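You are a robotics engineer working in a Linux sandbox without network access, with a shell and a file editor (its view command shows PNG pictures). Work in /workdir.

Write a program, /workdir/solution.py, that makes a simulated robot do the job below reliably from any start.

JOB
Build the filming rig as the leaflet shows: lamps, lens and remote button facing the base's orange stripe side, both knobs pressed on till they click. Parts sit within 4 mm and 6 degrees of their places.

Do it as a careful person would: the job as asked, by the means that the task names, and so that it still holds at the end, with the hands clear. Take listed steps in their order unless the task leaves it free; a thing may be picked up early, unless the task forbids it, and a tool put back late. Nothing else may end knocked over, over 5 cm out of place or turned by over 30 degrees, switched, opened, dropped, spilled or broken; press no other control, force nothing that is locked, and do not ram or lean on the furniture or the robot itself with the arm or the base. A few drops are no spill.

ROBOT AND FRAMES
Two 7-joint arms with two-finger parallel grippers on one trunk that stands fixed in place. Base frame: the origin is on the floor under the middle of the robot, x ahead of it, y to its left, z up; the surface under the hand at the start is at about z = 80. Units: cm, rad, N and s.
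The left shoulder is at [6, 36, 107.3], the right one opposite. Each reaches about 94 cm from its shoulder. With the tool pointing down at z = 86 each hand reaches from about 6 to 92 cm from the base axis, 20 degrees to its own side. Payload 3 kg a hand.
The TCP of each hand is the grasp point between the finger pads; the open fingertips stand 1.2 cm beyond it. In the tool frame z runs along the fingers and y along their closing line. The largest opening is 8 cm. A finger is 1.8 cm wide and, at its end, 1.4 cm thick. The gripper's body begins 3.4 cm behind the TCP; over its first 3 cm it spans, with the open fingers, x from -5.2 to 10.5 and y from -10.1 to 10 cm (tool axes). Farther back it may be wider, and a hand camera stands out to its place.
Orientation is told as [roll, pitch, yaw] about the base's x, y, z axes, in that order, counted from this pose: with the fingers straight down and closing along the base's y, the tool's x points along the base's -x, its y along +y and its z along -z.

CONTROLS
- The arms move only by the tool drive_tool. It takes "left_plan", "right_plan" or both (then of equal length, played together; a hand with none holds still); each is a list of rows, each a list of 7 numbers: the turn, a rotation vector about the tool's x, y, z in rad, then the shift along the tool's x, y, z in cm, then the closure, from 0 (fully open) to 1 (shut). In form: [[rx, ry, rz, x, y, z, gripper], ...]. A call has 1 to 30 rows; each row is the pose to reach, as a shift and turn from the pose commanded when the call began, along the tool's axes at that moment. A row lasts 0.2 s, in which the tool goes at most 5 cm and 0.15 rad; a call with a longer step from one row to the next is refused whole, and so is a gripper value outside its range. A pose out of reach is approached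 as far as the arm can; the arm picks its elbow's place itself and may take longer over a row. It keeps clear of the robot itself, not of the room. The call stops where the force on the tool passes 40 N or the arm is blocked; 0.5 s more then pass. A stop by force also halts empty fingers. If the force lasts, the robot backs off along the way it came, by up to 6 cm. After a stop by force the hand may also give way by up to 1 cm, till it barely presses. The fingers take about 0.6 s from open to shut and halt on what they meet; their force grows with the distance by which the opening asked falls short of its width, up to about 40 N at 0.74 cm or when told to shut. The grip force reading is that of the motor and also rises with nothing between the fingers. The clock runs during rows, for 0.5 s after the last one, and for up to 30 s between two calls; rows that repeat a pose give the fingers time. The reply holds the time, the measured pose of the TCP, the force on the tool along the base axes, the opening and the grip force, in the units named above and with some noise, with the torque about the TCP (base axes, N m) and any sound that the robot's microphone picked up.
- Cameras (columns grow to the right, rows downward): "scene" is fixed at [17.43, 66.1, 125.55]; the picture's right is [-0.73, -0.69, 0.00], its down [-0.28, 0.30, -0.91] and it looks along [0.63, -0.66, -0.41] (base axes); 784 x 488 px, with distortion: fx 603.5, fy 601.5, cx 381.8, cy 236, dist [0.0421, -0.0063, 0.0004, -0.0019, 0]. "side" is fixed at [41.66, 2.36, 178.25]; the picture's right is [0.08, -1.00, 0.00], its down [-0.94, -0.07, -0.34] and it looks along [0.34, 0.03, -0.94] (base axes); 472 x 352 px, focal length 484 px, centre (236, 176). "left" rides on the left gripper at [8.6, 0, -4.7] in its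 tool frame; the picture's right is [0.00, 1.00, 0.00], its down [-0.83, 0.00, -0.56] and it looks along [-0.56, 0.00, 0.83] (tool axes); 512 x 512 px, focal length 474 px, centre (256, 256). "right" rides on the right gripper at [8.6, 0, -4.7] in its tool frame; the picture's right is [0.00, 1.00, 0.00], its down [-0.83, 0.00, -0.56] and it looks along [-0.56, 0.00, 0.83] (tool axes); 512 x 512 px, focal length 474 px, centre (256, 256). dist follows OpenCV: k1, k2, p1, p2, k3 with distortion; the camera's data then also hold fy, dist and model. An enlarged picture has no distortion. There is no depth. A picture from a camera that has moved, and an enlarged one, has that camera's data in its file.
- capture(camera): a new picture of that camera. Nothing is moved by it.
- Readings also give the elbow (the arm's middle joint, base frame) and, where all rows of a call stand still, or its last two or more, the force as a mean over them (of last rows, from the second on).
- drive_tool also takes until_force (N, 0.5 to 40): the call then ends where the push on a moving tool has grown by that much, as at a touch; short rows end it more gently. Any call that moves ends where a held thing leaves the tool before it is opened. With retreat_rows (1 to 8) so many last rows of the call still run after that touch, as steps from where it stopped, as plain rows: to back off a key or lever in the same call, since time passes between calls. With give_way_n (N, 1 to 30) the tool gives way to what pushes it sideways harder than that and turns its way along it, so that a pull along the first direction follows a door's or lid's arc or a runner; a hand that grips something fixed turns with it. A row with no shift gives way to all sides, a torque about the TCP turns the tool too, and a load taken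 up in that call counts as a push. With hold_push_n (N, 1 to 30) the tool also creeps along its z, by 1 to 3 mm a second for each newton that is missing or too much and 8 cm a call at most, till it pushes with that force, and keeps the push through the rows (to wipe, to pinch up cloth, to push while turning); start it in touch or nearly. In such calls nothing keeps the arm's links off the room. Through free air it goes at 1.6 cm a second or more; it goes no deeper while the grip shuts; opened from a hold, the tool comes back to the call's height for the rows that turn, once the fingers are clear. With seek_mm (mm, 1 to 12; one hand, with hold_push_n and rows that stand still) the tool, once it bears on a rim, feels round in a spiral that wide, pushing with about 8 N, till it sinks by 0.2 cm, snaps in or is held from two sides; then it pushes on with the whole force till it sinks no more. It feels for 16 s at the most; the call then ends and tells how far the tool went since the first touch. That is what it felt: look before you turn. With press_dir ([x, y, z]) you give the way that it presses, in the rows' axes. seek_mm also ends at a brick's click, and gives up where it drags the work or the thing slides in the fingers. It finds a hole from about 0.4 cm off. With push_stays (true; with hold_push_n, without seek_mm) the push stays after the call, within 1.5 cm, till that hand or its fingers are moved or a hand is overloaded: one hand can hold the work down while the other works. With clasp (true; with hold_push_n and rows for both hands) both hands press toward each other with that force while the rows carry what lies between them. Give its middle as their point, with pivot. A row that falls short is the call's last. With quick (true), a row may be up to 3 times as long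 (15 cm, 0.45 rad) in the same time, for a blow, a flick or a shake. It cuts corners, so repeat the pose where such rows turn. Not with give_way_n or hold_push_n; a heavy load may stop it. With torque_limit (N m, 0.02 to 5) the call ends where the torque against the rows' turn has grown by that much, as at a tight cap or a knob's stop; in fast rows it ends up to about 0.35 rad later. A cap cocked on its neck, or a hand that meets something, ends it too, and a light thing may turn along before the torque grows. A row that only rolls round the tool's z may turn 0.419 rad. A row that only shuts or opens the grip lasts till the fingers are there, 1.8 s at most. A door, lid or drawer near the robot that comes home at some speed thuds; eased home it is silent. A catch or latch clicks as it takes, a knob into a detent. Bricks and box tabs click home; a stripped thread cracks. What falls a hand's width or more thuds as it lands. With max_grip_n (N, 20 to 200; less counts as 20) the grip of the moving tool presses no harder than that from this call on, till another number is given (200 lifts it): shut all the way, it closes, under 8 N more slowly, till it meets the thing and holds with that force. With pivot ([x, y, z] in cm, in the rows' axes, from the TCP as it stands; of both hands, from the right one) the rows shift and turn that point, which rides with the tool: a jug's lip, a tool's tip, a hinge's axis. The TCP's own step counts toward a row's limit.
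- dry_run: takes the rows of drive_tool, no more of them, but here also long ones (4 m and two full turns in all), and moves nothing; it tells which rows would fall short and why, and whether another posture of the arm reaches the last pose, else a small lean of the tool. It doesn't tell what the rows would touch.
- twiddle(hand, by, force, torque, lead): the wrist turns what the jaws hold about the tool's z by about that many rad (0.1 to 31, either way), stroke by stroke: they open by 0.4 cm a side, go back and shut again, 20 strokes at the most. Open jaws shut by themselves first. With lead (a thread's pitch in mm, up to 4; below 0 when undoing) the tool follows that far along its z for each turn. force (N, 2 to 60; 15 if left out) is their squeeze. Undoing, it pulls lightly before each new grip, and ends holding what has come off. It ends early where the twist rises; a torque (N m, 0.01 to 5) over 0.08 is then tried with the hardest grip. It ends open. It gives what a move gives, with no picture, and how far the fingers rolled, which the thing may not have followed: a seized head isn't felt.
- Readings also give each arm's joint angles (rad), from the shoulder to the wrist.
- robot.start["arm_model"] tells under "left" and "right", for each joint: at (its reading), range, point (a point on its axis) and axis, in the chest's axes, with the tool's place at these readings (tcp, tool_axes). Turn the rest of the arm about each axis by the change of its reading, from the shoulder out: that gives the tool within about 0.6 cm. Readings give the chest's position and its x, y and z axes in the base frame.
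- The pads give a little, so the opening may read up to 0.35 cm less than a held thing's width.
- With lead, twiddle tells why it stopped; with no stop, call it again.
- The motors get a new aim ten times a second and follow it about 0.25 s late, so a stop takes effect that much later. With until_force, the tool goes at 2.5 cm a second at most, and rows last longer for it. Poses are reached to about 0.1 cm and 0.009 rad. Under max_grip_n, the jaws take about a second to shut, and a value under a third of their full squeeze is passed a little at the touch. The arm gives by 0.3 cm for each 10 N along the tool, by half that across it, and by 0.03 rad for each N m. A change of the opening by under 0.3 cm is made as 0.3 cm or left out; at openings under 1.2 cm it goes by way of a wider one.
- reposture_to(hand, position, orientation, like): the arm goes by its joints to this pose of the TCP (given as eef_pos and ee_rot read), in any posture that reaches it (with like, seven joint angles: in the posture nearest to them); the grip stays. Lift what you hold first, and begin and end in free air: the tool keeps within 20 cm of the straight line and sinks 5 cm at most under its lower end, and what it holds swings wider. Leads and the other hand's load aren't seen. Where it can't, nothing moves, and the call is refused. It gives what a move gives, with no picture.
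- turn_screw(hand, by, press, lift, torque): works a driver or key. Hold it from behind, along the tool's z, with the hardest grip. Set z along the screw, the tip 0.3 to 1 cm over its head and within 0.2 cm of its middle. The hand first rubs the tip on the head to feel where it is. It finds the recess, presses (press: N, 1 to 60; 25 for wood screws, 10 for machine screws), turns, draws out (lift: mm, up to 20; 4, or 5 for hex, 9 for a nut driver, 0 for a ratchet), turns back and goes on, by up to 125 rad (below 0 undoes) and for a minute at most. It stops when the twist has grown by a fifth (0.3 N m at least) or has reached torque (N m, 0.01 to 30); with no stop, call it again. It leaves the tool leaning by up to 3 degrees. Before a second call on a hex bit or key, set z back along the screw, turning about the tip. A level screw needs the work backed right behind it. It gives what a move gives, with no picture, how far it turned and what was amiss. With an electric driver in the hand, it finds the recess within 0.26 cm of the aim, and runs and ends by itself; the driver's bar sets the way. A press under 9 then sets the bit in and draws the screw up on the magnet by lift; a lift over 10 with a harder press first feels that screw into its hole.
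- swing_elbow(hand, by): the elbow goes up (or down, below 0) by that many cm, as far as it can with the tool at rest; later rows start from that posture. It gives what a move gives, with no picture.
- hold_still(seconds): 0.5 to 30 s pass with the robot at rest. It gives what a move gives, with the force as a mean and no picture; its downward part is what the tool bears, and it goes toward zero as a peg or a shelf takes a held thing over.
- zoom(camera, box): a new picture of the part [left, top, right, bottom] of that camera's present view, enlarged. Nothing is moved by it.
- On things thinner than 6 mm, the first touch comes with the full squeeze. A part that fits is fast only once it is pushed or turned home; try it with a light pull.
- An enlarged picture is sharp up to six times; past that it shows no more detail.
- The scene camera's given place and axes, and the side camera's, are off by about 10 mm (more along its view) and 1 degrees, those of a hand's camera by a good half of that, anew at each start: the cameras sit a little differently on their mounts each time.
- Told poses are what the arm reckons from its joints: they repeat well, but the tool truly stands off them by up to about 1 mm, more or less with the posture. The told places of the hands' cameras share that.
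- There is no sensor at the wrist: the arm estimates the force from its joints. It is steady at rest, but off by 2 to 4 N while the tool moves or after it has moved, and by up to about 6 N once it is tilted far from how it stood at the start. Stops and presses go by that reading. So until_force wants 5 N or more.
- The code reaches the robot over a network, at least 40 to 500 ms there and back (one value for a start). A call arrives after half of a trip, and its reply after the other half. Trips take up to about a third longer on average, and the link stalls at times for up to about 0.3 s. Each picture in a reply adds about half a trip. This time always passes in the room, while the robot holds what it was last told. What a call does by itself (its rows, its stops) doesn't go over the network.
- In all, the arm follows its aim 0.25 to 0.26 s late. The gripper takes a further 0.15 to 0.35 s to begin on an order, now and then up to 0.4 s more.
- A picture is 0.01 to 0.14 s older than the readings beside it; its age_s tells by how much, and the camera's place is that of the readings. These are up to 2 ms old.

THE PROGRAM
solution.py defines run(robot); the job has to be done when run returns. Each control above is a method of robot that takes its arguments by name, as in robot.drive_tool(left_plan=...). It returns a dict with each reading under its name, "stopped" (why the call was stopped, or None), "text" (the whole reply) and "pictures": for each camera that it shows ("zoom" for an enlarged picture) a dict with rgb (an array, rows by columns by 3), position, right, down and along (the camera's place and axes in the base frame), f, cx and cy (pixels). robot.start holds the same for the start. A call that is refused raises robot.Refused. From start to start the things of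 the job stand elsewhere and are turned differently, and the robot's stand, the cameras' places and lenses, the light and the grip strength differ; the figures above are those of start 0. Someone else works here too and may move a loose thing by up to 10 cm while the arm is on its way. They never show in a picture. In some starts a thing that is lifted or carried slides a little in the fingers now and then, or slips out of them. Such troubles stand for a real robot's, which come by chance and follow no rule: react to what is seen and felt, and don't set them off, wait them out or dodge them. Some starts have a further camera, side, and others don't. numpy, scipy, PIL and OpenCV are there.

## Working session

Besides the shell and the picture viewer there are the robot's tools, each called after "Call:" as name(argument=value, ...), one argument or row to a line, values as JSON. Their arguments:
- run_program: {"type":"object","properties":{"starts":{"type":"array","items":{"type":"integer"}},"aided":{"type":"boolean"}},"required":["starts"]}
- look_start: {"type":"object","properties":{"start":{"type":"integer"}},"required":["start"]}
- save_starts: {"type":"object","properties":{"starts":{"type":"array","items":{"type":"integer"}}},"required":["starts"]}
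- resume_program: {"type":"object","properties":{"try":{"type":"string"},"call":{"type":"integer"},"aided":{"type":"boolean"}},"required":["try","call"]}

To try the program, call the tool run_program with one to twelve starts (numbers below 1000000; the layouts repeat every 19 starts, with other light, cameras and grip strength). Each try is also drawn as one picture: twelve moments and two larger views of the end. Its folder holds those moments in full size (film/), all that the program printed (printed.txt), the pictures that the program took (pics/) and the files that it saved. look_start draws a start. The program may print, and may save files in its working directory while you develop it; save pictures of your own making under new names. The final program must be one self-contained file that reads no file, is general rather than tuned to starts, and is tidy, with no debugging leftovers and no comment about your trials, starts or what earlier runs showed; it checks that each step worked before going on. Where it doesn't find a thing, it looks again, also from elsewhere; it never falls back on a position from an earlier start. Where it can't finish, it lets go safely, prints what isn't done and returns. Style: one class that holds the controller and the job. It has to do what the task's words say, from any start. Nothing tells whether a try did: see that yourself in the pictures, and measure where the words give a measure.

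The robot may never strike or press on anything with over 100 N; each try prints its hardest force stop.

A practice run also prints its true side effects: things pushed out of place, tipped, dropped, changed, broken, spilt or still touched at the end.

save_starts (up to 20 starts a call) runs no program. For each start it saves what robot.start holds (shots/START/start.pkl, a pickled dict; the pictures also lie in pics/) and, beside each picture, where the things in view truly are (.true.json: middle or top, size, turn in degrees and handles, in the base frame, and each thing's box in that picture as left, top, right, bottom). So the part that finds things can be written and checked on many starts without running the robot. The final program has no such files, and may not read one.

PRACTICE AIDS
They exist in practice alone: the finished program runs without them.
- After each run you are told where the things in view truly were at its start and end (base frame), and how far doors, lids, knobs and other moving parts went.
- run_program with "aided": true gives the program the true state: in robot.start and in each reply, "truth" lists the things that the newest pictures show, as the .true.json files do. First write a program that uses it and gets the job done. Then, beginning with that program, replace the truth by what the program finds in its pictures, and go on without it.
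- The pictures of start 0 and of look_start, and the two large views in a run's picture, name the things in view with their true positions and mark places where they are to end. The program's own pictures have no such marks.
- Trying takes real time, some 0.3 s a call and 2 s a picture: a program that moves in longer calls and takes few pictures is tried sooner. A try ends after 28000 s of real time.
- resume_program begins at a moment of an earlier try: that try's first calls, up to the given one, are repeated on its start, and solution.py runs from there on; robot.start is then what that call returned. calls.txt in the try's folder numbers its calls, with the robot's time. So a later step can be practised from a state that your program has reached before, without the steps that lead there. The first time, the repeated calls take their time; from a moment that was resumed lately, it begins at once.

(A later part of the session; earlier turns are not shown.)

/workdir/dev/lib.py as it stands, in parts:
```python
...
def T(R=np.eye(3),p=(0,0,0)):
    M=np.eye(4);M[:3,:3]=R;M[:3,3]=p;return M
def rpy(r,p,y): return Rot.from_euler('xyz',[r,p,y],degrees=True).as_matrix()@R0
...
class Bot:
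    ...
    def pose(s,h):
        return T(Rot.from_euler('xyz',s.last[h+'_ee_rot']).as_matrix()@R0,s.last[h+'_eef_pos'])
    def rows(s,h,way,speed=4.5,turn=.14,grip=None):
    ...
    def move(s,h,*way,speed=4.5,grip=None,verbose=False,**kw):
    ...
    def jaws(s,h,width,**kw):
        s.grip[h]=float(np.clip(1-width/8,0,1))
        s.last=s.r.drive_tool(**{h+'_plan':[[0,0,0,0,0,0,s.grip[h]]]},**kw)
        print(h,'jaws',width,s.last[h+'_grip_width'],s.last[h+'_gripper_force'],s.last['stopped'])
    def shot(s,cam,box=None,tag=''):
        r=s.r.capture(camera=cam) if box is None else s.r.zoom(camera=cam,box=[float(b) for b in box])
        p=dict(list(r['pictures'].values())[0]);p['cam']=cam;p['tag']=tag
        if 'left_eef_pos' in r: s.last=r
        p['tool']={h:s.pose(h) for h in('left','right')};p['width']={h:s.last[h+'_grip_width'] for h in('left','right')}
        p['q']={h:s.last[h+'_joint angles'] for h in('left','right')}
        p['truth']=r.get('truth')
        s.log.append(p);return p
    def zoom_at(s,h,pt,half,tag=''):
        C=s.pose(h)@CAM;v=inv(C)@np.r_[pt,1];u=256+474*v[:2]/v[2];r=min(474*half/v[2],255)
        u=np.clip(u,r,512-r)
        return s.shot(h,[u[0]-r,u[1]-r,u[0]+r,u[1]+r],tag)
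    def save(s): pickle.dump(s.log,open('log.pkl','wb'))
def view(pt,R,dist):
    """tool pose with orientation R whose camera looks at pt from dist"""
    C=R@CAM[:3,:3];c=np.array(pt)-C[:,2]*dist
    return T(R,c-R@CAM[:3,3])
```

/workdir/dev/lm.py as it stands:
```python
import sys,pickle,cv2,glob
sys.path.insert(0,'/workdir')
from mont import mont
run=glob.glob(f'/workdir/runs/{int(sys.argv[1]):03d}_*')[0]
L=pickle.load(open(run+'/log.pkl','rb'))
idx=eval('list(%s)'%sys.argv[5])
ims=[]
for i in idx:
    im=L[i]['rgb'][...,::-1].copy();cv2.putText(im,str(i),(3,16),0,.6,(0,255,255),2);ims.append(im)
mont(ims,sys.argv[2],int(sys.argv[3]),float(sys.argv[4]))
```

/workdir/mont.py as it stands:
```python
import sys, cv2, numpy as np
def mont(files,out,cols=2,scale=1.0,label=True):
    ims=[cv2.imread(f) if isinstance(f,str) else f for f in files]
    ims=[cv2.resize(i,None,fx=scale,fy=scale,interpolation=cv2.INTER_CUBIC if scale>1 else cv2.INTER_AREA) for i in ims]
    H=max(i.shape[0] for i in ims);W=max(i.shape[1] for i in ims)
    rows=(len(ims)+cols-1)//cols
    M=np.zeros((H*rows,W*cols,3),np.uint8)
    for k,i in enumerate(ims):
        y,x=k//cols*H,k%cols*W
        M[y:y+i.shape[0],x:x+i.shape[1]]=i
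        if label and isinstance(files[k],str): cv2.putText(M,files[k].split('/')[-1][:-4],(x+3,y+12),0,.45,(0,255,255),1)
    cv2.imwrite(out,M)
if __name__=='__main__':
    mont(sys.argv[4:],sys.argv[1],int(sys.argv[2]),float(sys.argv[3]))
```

View /workdir/v/a.png

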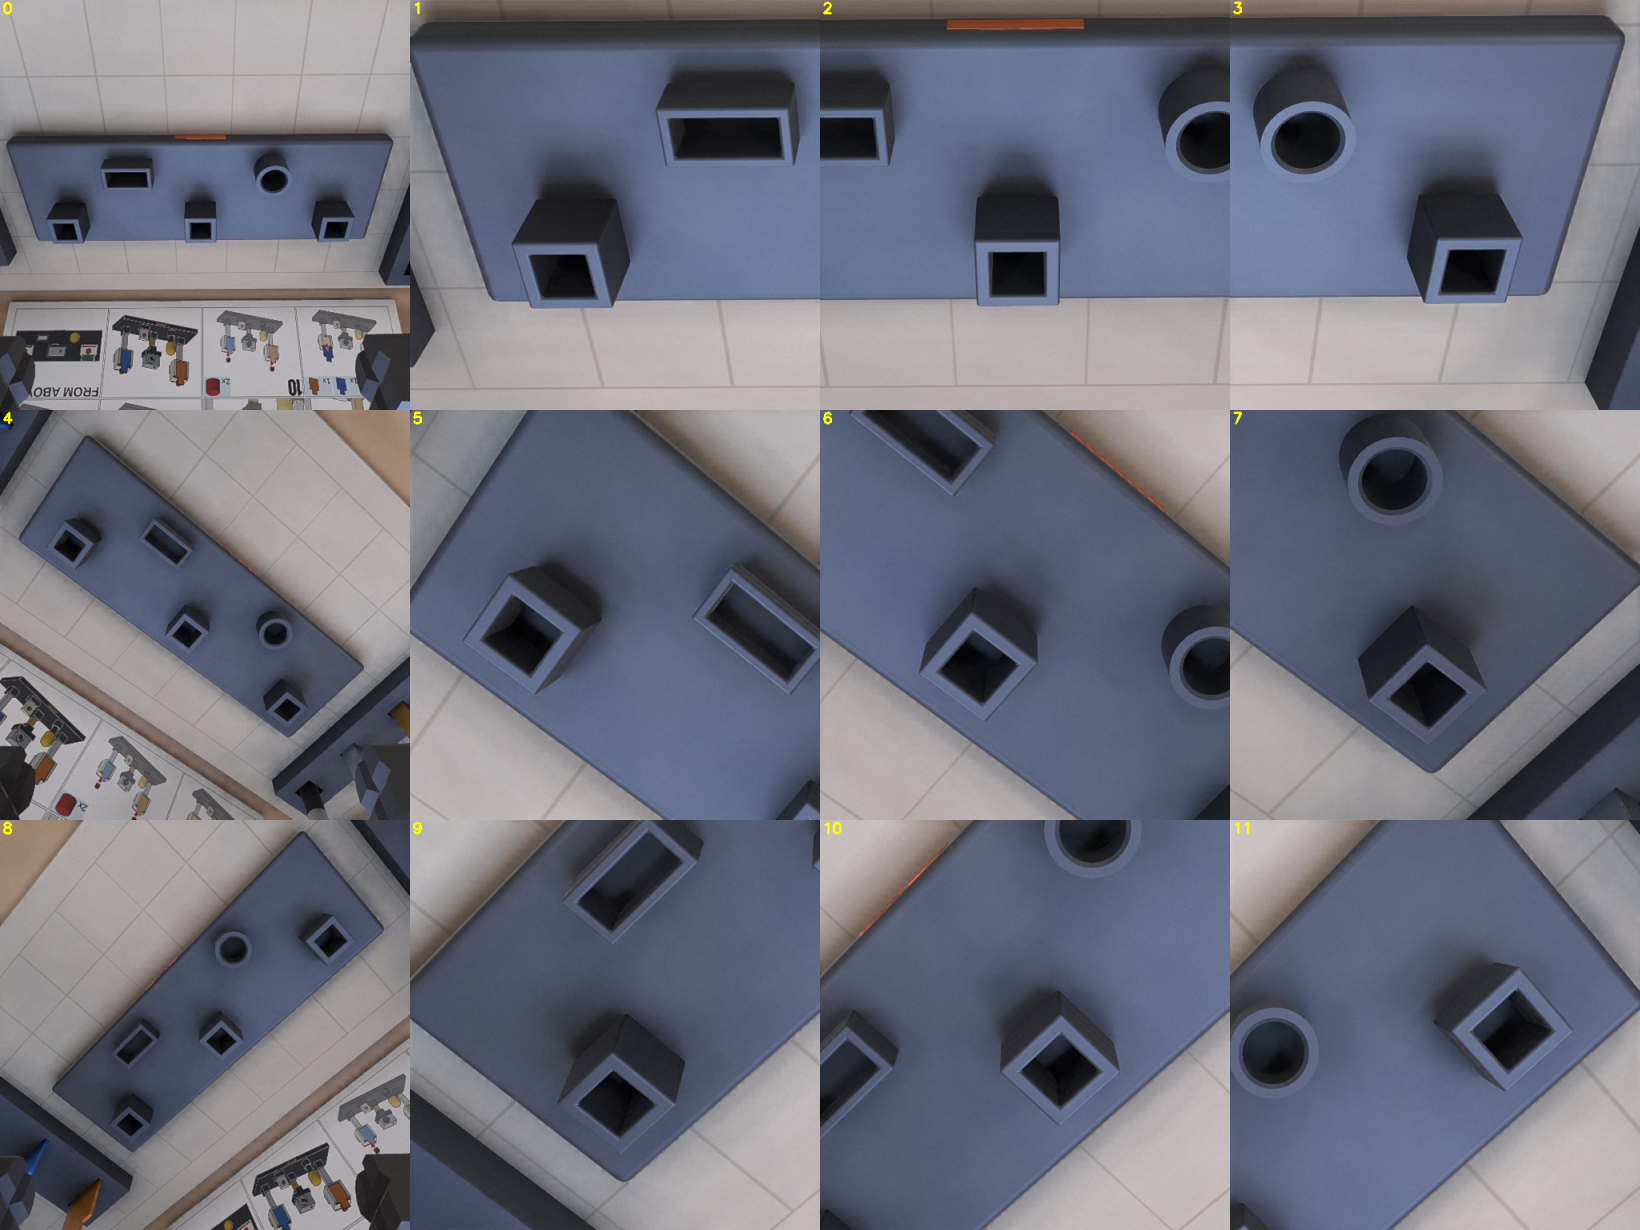

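View /workdir/v/b.png

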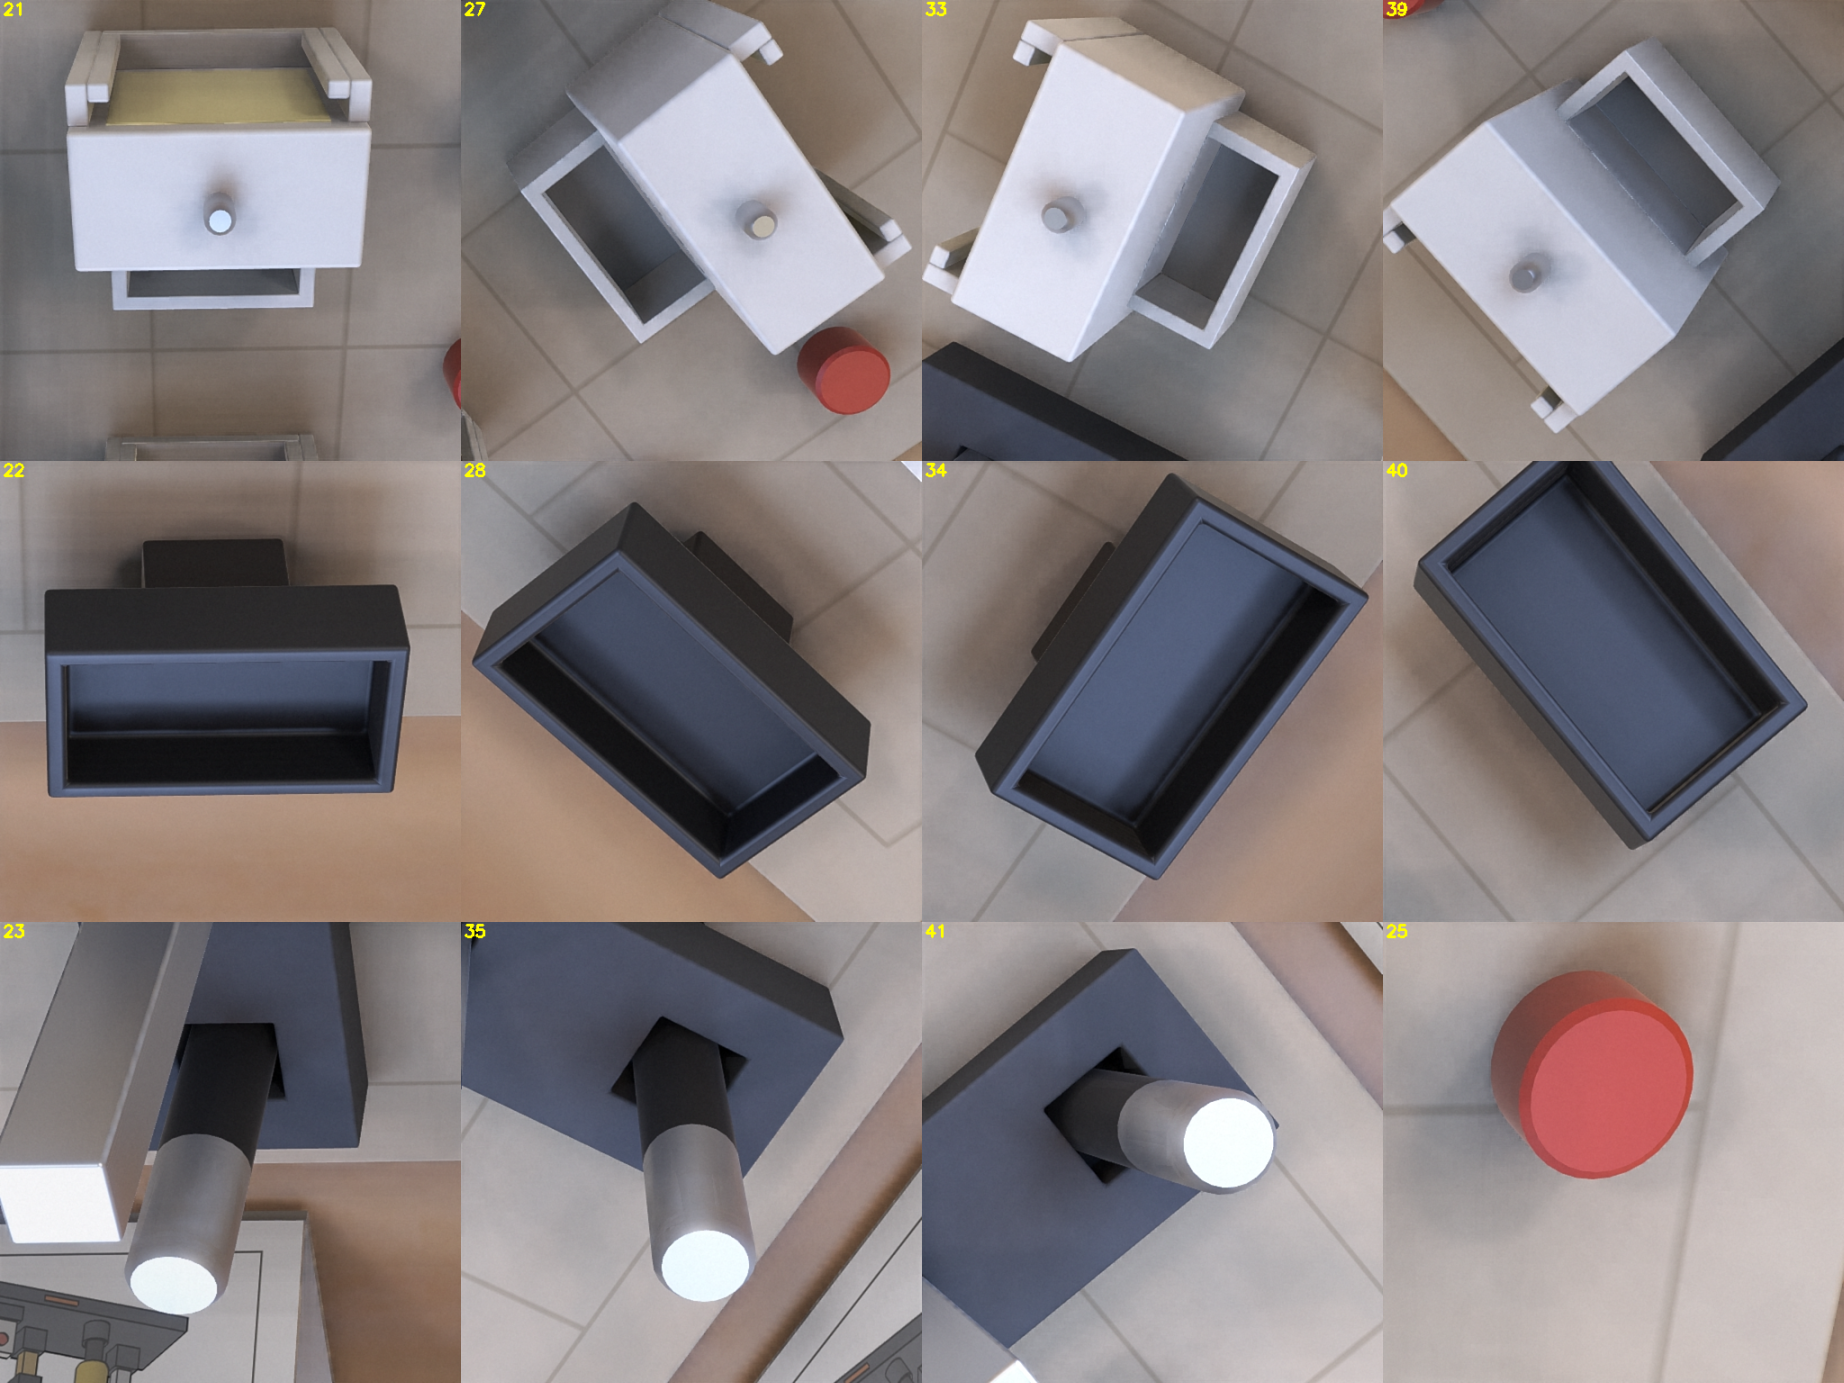

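View /workdir/v/c.png

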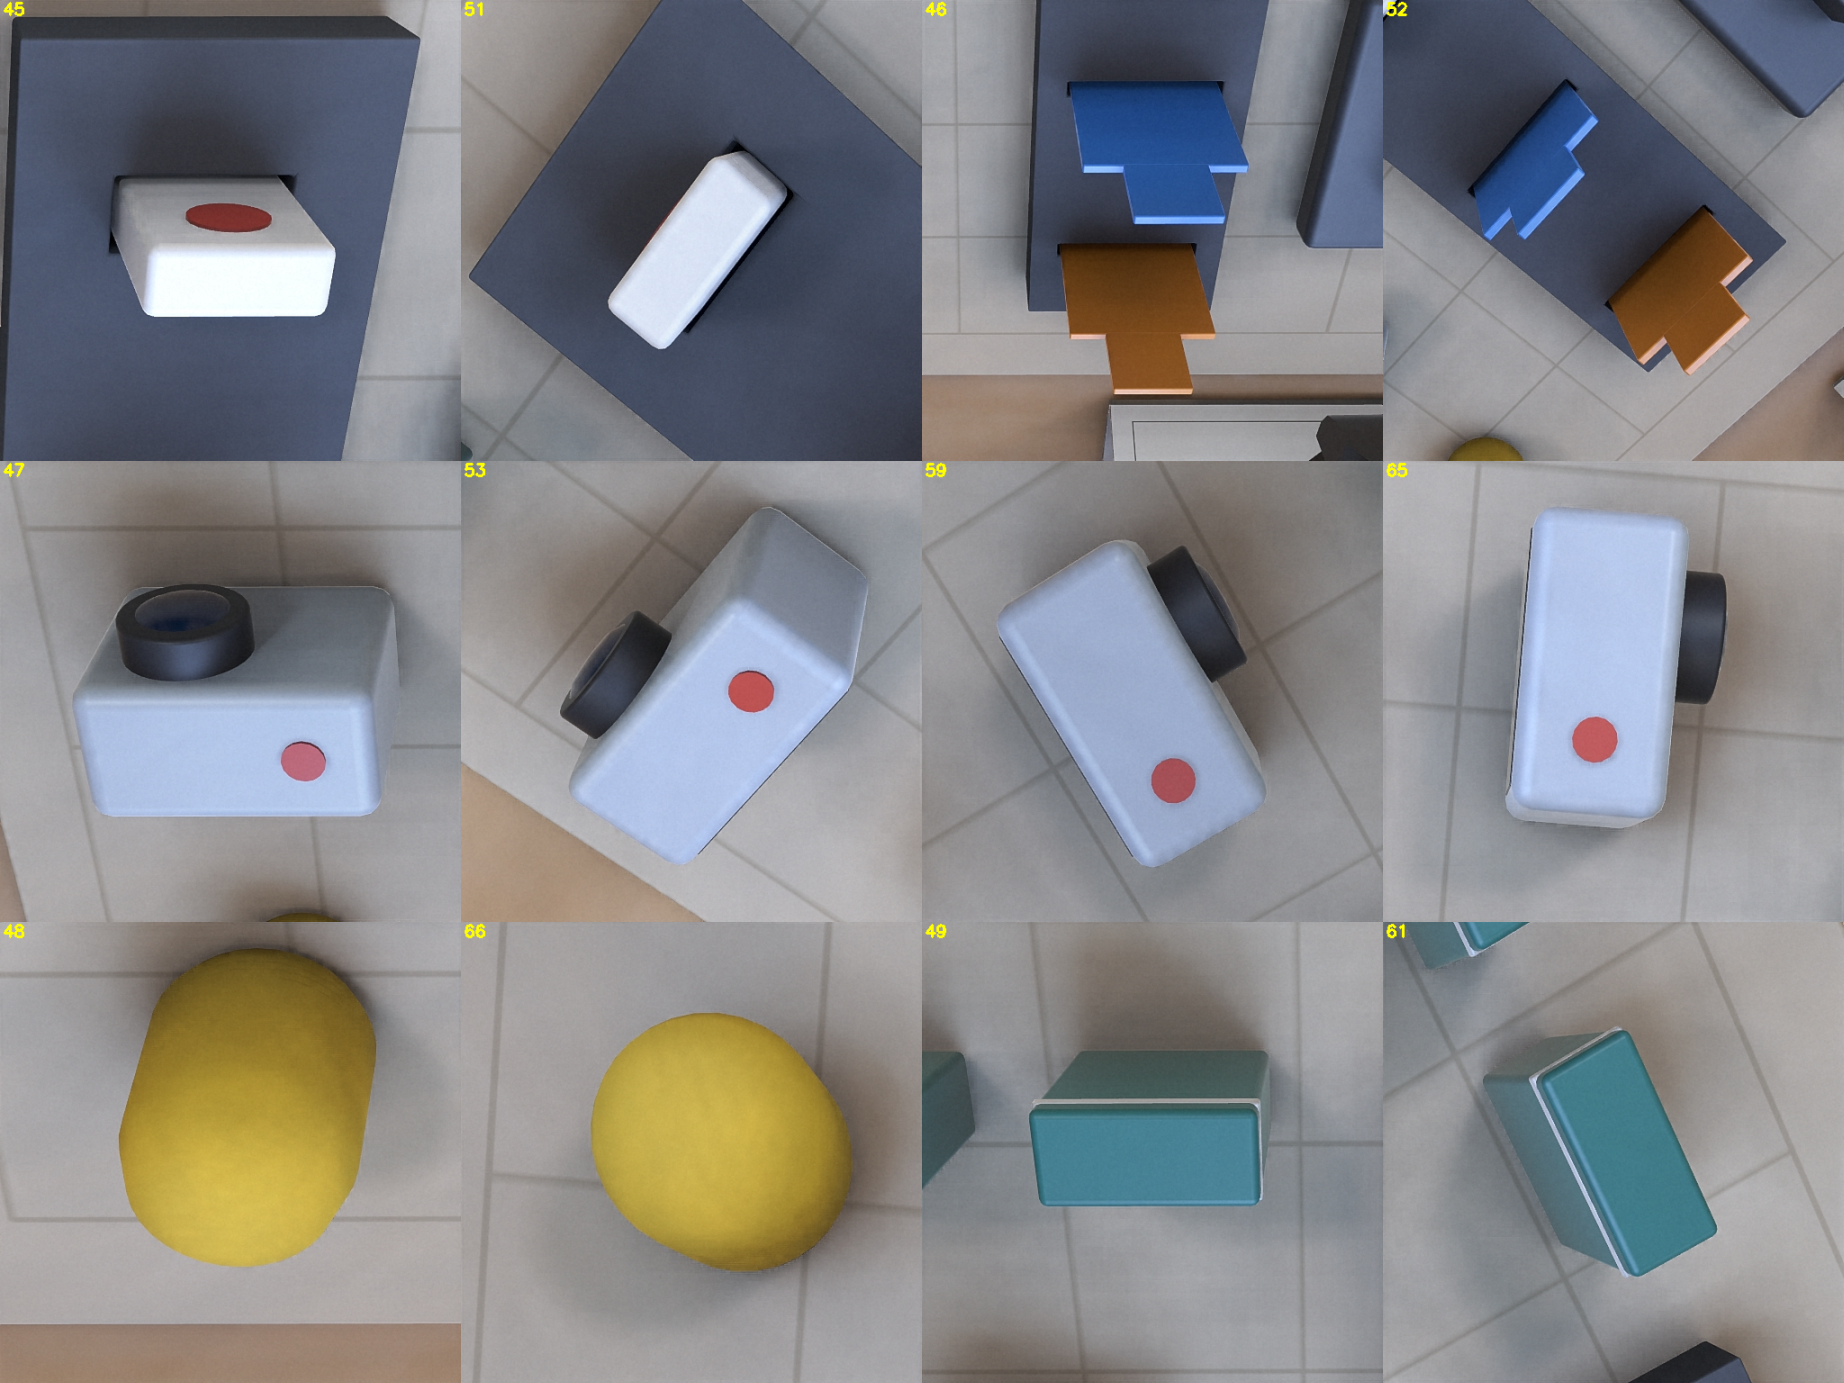

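```bash
cd /workdir; cat > solution.py <<'E'
import sys; sys.path.insert(0,'/workdir/dev')
from lib import *
def run(robot):
    b=Bot(robot)
    B=np.array([67.3,5,80.5])
    try:
        P=np.array([55,8,104.])
        vr=view(P+[0,0,-1],rpy(0,-45,90),24)
        print(robot.dry_run(right_plan=b.rows('right',[vr],100,10))['text'])
        b.move('left',T(rpy(0,0,0),[55,20,106]))
        b.move('right',vr)
        # gripper itself
        for o in((0,0,0),(0,0,-90),(0,0,-45),(-60,0,0),(0,-60,-90)):
            b.move('left',T(rpy(*o),P))
            b.shot('right',tag='grip'); b.zoom_at('right',P,6,'grip')
        b.shot('left',tag='fingers')
        for w in(6,4,2,0):
            b.jaws('left',w); b.shot('left',tag='fingers'); b.zoom_at('right',P,4,'grip')
        b.move('left',T(rpy(0,0,0),P+[0,10,0]),grip=0)
        for name,p,w in(('lamp',[57.9,34,85.2],8),('knob',[57.3,41,81.9],4),('cradle',[76.8,36,83.2],8)):
            G=T(rpy(0,0,0),p);U=T(rpy(0,0,0),[p[0],p[1],104])
            if name=='knob': G=T(rpy(0,0,-90),p);U=T(rpy(0,0,-90),[p[0],p[1],104])
            b.move('left',U,grip=1-w/8); b.move('left',T(G[:3,:3],G[:3,3]+[0,0,2])); b.move('left',G,speed=1,until_force=8)
            b.jaws('left',0,max_grip_n=30); print(b.last['text']); b.shot('left',tag=name)
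            b.move('left',U); b.shot('left',tag=name)
            for o in((0,0,0),(0,0,-90),(-70,0,0),(0,-70,-90)):
                b.move('left',T(rpy(*o),P))
                b.zoom_at('right',(b.pose('left')@[0,0,1.5,1])[:3],6 if name!='knob' else 3,name)
            b.move('left',U); b.move('left',T(G[:3,:3],G[:3,3]+[0,0,2])); b.move('left',G,speed=1,until_force=8)
            b.jaws('left',w); b.move('left',U)
        vl=view(P+[0,-5,-1],rpy(0,-45,-90),24)
        b.move('right',T(rpy(0,0,0),[55,-20,106])); b.move('left',vl)
        for name,p,w in(('shield',[73.8,-28,82.9],6),):
            G=T(rpy(0,0,0),p);U=T(rpy(0,0,0),[p[0],p[1],104])
            b.move('right',U,grip=1-w/8); b.move('right',T(G[:3,:3],G[:3,3]+[0,0,2])); b.move('right',G,speed=1,until_force=8)
            b.jaws('right',0,max_grip_n=20); b.shot('right',tag=name)
            b.move('right',U); b.shot('right',tag=name)
            for o in((0,0,0),(0,0,90),(70,0,0),(0,-70,90)):
                b.move('right',T(rpy(*o),P+[0,-5,0]))
                b.zoom_at('left',(b.pose('right')@[0,0,1,1])[:3],4,name)
            b.move('right',U); b.move('right',T(G[:3,:3],G[:3,3]+[0,0,2])); b.move('right',G,speed=1,until_force=8)
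            b.jaws('right',w); b.move('right',U)
    finally: b.save()
E
```

```text
(no output)
```

Call:
run_program(
  starts=[3],
)

```text
start 3: the program ran to its end; ended at 199 s after 114 calls; force stops 2, the hardest at 47 N; side effects: none; picture: runs/004_start3/film.png
truly, at the start (base frame, cm): rig base middle [67.3, 5.0, 82.5], turned -90.0 degrees; long post middle [57.3, 25.5, 86.4], turned -90.0 degrees; long post middle [69.3, 25.5, 86.4], turned -90.0 degrees; short post middle [63.3, 25.5, 84.4], turned -90.0 degrees; lamp head middle [58.0, 34.0, 84.0], turned -90.0 degrees; battery pack middle [56.8, -25.0, 83.1], turned -90.0 degrees; orange filter middle [72.0, -16.5, 84.8], turned -90.0 degrees; lamp head middle [68.0, 34.0, 84.0], turned -90.0 degrees; battery pack middle [56.8, -31.0, 83.1], turned -90.0 degrees; blue filter middle [65.5, -16.5, 84.8], turned -90.0 degrees; camera cradle middle [76.8, 36.0, 82.2], turned -90.0 degrees; pocket camera middle [64.9, -28.0, 82.8], turned -90.0 degrees; stick microphone middle [75.3, 25.5, 84.5], turned -90.0 degrees; microphone windshield middle [73.8, -28.0, 82.6], turned -90.0 degrees; shutter remote middle [58.8, -16.5, 83.5], turned -90.0 degrees; lamp knob middle [57.3, 41.0, 81.2], turned -90.0 degrees
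truly, at the end (base frame, cm): rig base middle [67.3, 5.0, 82.5], turned -90.0 degrees; long post middle [57.3, 25.5, 86.4], turned -90.0 degrees; long post middle [69.3, 25.5, 86.4], turned -90.0 degrees; short post middle [63.3, 25.5, 84.4], turned -90.0 degrees; lamp head middle [56.8, 34.1, 84.0], turned -90.0 degrees; battery pack middle [56.8, -25.0, 83.1], turned -90.0 degrees; orange filter middle [72.0, -16.5, 84.8], turned -90.0 degrees; lamp head middle [68.0, 34.0, 84.0], turned -90.0 degrees; battery pack middle [56.8, -31.0, 83.1], turned -90.0 degrees; blue filter middle [65.5, -16.5, 84.8], turned -90.0 degrees; camera cradle middle [76.8, 36.0, 82.2], turned -89.0 degrees; pocket camera middle [64.9, -28.0, 82.8], turned -90.0 degrees; stick microphone middle [75.3, 25.5, 84.5], turned -89.0 degrees; microphone windshield middle [73.8, -27.9, 82.6], turned -89.0 degrees; shutter remote middle [58.8, -16.5, 83.5], turned -90.0 degrees; lamp knob middle [57.4, 40.9, 81.2], turned -90.0 degrees
ft at [55.05, 8.1, 103.85] err [-0.05  0.1   0.15] [-0.005 -0.002 -0.005] F [0.9, 0.0, -0.1] w 6.18 None 
left at [54.95, 7.91, 104.07] err [-0.09 -0.05 -0.07] [-0.002 -0.005 -0.002] F [0.7, -0.8, 1.9] w 6.18 None 
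left at [54.99, 8.03, 103.99] err [ 0.01  0.02 -0.02] [-0.002  0.008 -0.   ] F [1.3, -3.3, 1.9] w 6.18 None 
left at [54.99, 7.96, 104.01] err [-0.02 -0.01  0.03] [-0.007 -0.001  0.001] F [0.7, -3.4, 1.5] w 6.18 None 
left at [76.96, 35.93, 104.04] err [-0.16 -0.07 -0.04] [-0.005 -0.004  0.007] F [-1.0, -0.5, 0.5] w 6.18 None 
left at [76.78, 35.84, 85.12] err [ 0.02 -0.16  0.08] [0.002 0.005 0.003] F [0.6, -0.5, 0.8] w 6.18 None 
left at [76.77, 36.01, 83.24] err [ 0.03  0.01 -0.04] [ 0.002  0.003 -0.005] F [-1.1, 0.2, 2.9] w 6.18 None 
left jaws 8 7.97 0.1 None
left at [76.74, 36.11, 103.93] err [0.06 0.11 0.07] [ 0.002 -0.003 -0.003] F [1.0, 0.1, 0.1] w 7.97 None 
right at [54.94, -20.03, 105.98] err [ 0.06 -0.03  0.02] [ 0.002 -0.002  0.003] F [-0.5, -0.3, -0.3] w 7.99 None 
left at [54.97, 17.25, 110.16] err [ 0.1  -0.03 -0.01] [-0.002  0.001  0.   ] F [1.8, -1.1, 0.6] w 7.97 None 
right at [73.83, -28.04, 104.01] err [-0.03 -0.04 -0.01] [-0.002  0.004 -0.002] F [-0.6, 0.5, 0.4] w 5.99 None 
right at [73.85, -27.98, 84.87] err [-0.05  0.02  0.03] [-0.003  0.002 -0.002] F [-1.0, -1.7, -0.8] w 5.99 None 
right at [73.82, -28.01, 82.88] err [-0.02 -0.01  0.02] [ 0.    -0.002  0.005] F [-1.6, -1.5, -0.8] w 5.99 None 
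right jaws 0 3.08 15.7 None
right at [73.72, -28.01, 103.9] err [ 0.08 -0.01  0.1 ] [ 0.004 -0.002  0.005] F [-0.4, -1.5, -2.8] w 3.02 None 
right at [54.91, 2.88, 104.17] err [ 0.09 -0.12 -0.17] [-0.002  0.    -0.007] F [-1.0, -2.4, 0.3] w 3.02 None 
right at [54.93, 3.03, 103.97] err [-0.03  0.07  0.03] [ 0.    -0.003  0.007] F [-0.9, -0.7, -0.6] w 3.02 None 
right at [55.04, 2.94, 104.0] err [-0.04 -0.02 -0.06] [ 0.004  0.001 -0.005] F [1.0, 0.1, -2.8] w 3.02 None 
right at [55.03, 3.02, 104.01] err [-0.02 -0.03  0.02] [-0.003 -0.     0.007] F [0.1, 0.0, -2.8] w 3.02 None 
right at [73.77, -27.98, 104.0] err [0.03 0.02 0.  ] [-0.003 -0.001  0.001] F [-1.1, -1.3, 0.6] w 3.02 None 
right at [73.88, -27.96, 84.81] err [-0.08  0.04  0.09] [-0.003 -0.003 -0.   ] F [-0.2, -0.5, 0.0] w 3.02 None 
right at [73.77, -28.01, 82.95] err [ 0.03 -0.01 -0.05] [0.007 0.    0.   ] F [0.7, 0.3, 0.4] w 3.02 None 
right jaws 6 6.02 0.1 None
right at [73.7, -28.02, 104.0] err [ 0.1  -0.02  0.  ] [0.004 0.    0.   ] F [-1.3, -1.3, -0.8] w 6.02 None
```

```bash
cd /workdir; cut -c1-330 runs/004*/printed.txt | head -90; python3 dev/lm.py 4 v/a.png 5 0.72 "range(0,19)"; python3 dev/lm.py 4 v/b.png 6 0.62 "range(19,43)"
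```

```text
every row is in reach
left at [54.98, 20.1, 106.03] err [ 0.02  0.1  -0.03] [0. 0. 0.] F [0.1, 0.2, 0.6] w 7.99 None 
right at [55.02, -6.13, 110.26] err [-0.05 -0.02  0.01] [-0.003  0.    -0.004] F [1.3, -0.3, -0.4] w 7.99 None 
left at [55.01, 7.96, 104.03] err [-0.01 -0.04 -0.03] [-0.002  0.     0.   ] F [-0.9, -0.5, 1.1] w 7.99 None 
left at [54.99, 8.06, 104.0] err [ 0.06 -0.01  0.  ] [ 0.    -0.005  0.001] F [-0.9, -0.1, 1.1] w 7.99 None 
left at [55.08, 7.9, 103.91] err [-0.13 -0.01  0.09] [ 0.     0.002 -0.001] F [1.1, -0.3, 0.7] w 7.99 None 
left at [54.96, 8.03, 104.07] err [ 0.04 -0.05 -0.06] [-0.004 -0.002  0.003] F [0.9, -1.9, 2.5] w 7.99 None 
left at [54.96, 8.0, 103.94] err [ 0.05 -0.04  0.03] [ 0.003 -0.007  0.002] F [-0.4, -3.2, 2.3] w 7.99 None 
left jaws 6 5.99 0.0 None
left jaws 4 4.0 0.0 None
left jaws 2 2.0 0.0 None
left jaws 0 0.0 29.4 None
left at [55.04, 17.99, 104.07] err [-0.04 -0.01 -0.07] [-0.005 -0.002 -0.003] F [-0.2, -1.1, 0.2] w 7.99 None 
left at [57.93, 33.84, 103.93] err [-0.03 -0.16  0.07] [0.    0.    0.003] F [-0.3, 0.3, 1.5] w 7.99 None 
left at [57.92, 33.91, 88.42] err [-0.02 -0.09 -1.22] [0.005 0.007 0.003] F [0.8, 0.2, 3.1] w 7.99 stopped in row 4 (left hand): the force on the tool passed its limit at 40 N (the readings are from after the stop); the commanded pose is now the measured one 
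left at [58.01, 33.95, 88.41] err [-0.11 -0.05 -3.21] [0.005 0.003 0.004] F [-0.4, -0.8, 2.1] w 7.99 stopped in row 2 (left hand): the force on the tool changed by as much as was asked; the commanded pose now lies on the row's line, as far along as the tool got 
left jaws 0 0.46 38.0 None
time_s: 49.5
left_eef_pos: [58.01, 33.95, 88.4]
left_ee_rot: [-0.007, 0.005, -0.002]
left_contact_force: [-0.2, -0.7, 2.9]
left_mean force: [0.08, -0.44, 2.69]
left_torque: [-0.39, 0.07, -0.14]
left_grip_width: 0.46
left_gripper_force: 38.0
left_joint angles: [-0.337, 0.239, 0.367, 2.323, -0.138, 0.606, 0.134]
left_elbow: [21.11, 38.1, 136.2]
right_eef_pos: [55.01, -6.19, 110.23]
right_ee_rot: [0.002, -0.785, 1.571]
right_contact_force: [0.9, -0.7, -0.7]
right_mean force: [0.95, -0.83, -0.77]
right_torque: [0.28, 0.22, 0.05]
right_grip_width: 7.99
right_gripper_force: 0.0
right_joint angles: [0.489, -0.052, -0.103, 2.18, 0.951, 0.925, -1.752]
right_elbow: [12.2, -33.71, 139.32]
left joints allow a turn about the tool's z of: [4.363, -2.094]
chest position: [0.0, -0.01, 107.31]
chest axes: [[1.0, 0.0, 0.0], [0.0, 1.0, 0.0001], [0.0, -0.0001, 1.0]]
stops so far: 1, the hardest at 40 N
left at [57.85, 33.96, 103.91] err [ 0.05 -0.04  0.09] [-0.011  0.     0.   ] F [0.4, -0.2, -0.2] w 0.46 None 
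left at [55.05, 8.07, 104.15] err [-0.05  0.07 -0.15] [ 0.002 -0.002  0.002] F [0.2, -0.8, -0.5] w 0.46 None 
left at [55.0, 8.01, 103.97] err [0.01 0.   0.03] [ 0.005 -0.    -0.011] F [0.2, -0.5, -0.2] w 0.46 None 
left at [54.99, 8.02, 103.94] err [0.01 0.06 0.  ] [0.001 0.008 0.005] F [0.3, -3.1, 0.1] w 0.46 None 
left at [55.05, 7.86, 104.07] err [-0.11  0.05  0.11] [-0.001 -0.001 -0.002] F [-0.1, -3.1, 0.5] w 0.46 None 
left at [57.85, 34.0, 104.06] err [ 0.05  0.   -0.06] [ 0.002 -0.005  0.   ] F [-0.7, -1.1, 0.7] w 0.46 None 
left at [57.89, 34.09, 88.42] err [ 0.01  0.09 -1.22] [-0.     0.007  0.002] F [0.2, 0.2, 0.3] w 0.51 stopped in row 4 (left hand): the force on the tool passed its limit at 47 N (the readings are from after the stop); the commanded pose is now the measured one 
left at [57.92, 34.08, 88.41] err [-0.02  0.08 -3.21] [0.002 0.003 0.002] F [0.0, 0.1, -0.4] w 0.51 stopped in row 1 (left hand): the force on the tool changed by as much as was asked; the commanded pose now lies on the row's line, as far along as the tool got 
left jaws 8 7.99 0.0 None
left at [57.82, 33.94, 103.97] err [ 0.08 -0.06  0.03] [-0.002 -0.001  0.002] F [0.5, -0.1, 0.3] w 7.99 None 
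left at [57.26, 41.01, 104.0] err [ 0.01 -0.04  0.  ] [-0.002  0.    -0.004] F [0.4, -1.3, 0.1] w 4.0 None 
left at [57.27, 40.98, 83.96] err [-0.02 -0.03 -0.06] [0.002 0.    0.001] F [0.7, -1.2, 1.2] w 4.0 None 
left at [57.34, 41.01, 82.16] err [ 0.01  0.04 -0.26] [ 0.002 -0.002  0.001] F [1.0, -0.2, 2.3] w 4.0 stopped in row 3 (left hand): the force on the tool changed by as much as was asked; the commanded pose now lies on the row's line, as far along as the tool got 
left jaws 0 1.65 28.6 None
time_s: 88.8
left_eef_pos: [57.34, 41.01, 82.18]
left_ee_rot: [0.004, 0.002, -1.573]
left_contact_force: [0.5, -0.7, 2.0]
left_mean force: [0.71, -0.59, 2.04]
left_torque: [0.03, 0.13, -0.09]
left_grip_width: 1.65
left_gripper_force: 28.6
left_joint angles: [-0.71, 0.433, 0.564, 2.32, -0.492, 0.496, -1.323]
left_elbow: [23.7, 45.42, 133.11]
right_eef_pos: [55.01, -6.18, 110.23]
right_ee_rot: [0.002, -0.785, 1.571]
right_contact_force: [-0.4, -1.2, -1.5]
right_mean force: [-0.32, -1.11, -1.54]
right_torque: [0.48, 0.21, -0.03]
right_grip_width: 7.99
right_gripper_force: 0.0
right_joint angles: [0.487, -0.052, -0.101, 2.18, 0.951, 0.925, -1.752]
right_elbow: [12.2, -33.71, 139.32]
left joints allow a turn about the tool's z of: [2.618, -4.538]
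chest position: [0.0, 0.0, 107.31]
chest axes: [[1.0, 0.0, 0.0], [0.0, 1.0, 0.0], [0.0, 0.0, 1.0]]
stops so far: 2, the hardest at 47 N
left at [57.35, 41.02, 103.94] err [0.02 0.05 0.06] [0.005 0.002 0.   ] F [-0.6, -0.9, -0.1] w 1.65 None 
left at [55.17, 7.93, 104.06] err [-0.17 -0.07 -0.06] [ 0.002 -0.002  0.005] F [0.6, -0.5, 1.0] w 1.65 None 
left at [54.95, 8.05, 103.97] err [ 0.05 -0.05  0.03] [ 0.     0.002 -0.009] F [0.4, -1.2, 0.3] w 1.65 None 
left at [55.03, 8.06, 104.0] err [-0.03  0.02 -0.06] [ 0.003  0.003 -0.001] F [1.3, -3.5, 3.7] w 1.65 None 
left at [55.0, 7.92, 104.01] err [-0.04  0.    0.07] [-0.002  0.004 -0.001] F [0.1, -3.2, -0.2] w 1.65 None 
left at [57.29, 41.08, 103.96] err [ 0.08 -0.01  0.04] [ 0.    -0.002  0.   ] F [0.4, -1.1, 0.4] w 1.65 None 
left at [57.32, 40.95, 83.92] err [-0.05  0.02 -0.02] [-0.005 -0.     0.002] F [-0.2, -0.4, 0.8] w 1.65 None 
left at [57.3, 40.95, 82.12] err [-0.05  0.   -0.22] [-0.002 -0.002  0.   ] F [0.4, -0.9, 2.4] w 1.65 stopped in row 3 (left hand): the force on the tool changed by as much as was asked; the commanded pose now lies on the row's line, as far along as the tool got 
left jaws 4 3.97 0.0 None
left at [57.39, 40.97, 103.99] err [-0.03  0.09  0.01] [0.004 0.003 0.002] F [-1.0, -0.5, 0.9] w 3.97 None 
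left at [76.81, 36.15, 103.92] err [-0.01  0.15  0.08] [-0.002  0.002 -0.006] F [0.7, 1.1, 1.7] w 7.97 None 
left at [76.91, 35.88, 85.26] err [-0.11 -0.12 -0.06] [ 0.004 -0.    -0.002] F [0.0, 0.1, 1.7] w 7.97 None 
left at [76.76, 35.99, 83.21] err [ 0.04 -0.01 -0.01] [ 0.004 -0.    -0.004] F [1.6, -1.6, 1.2] w 7.97 None 
```

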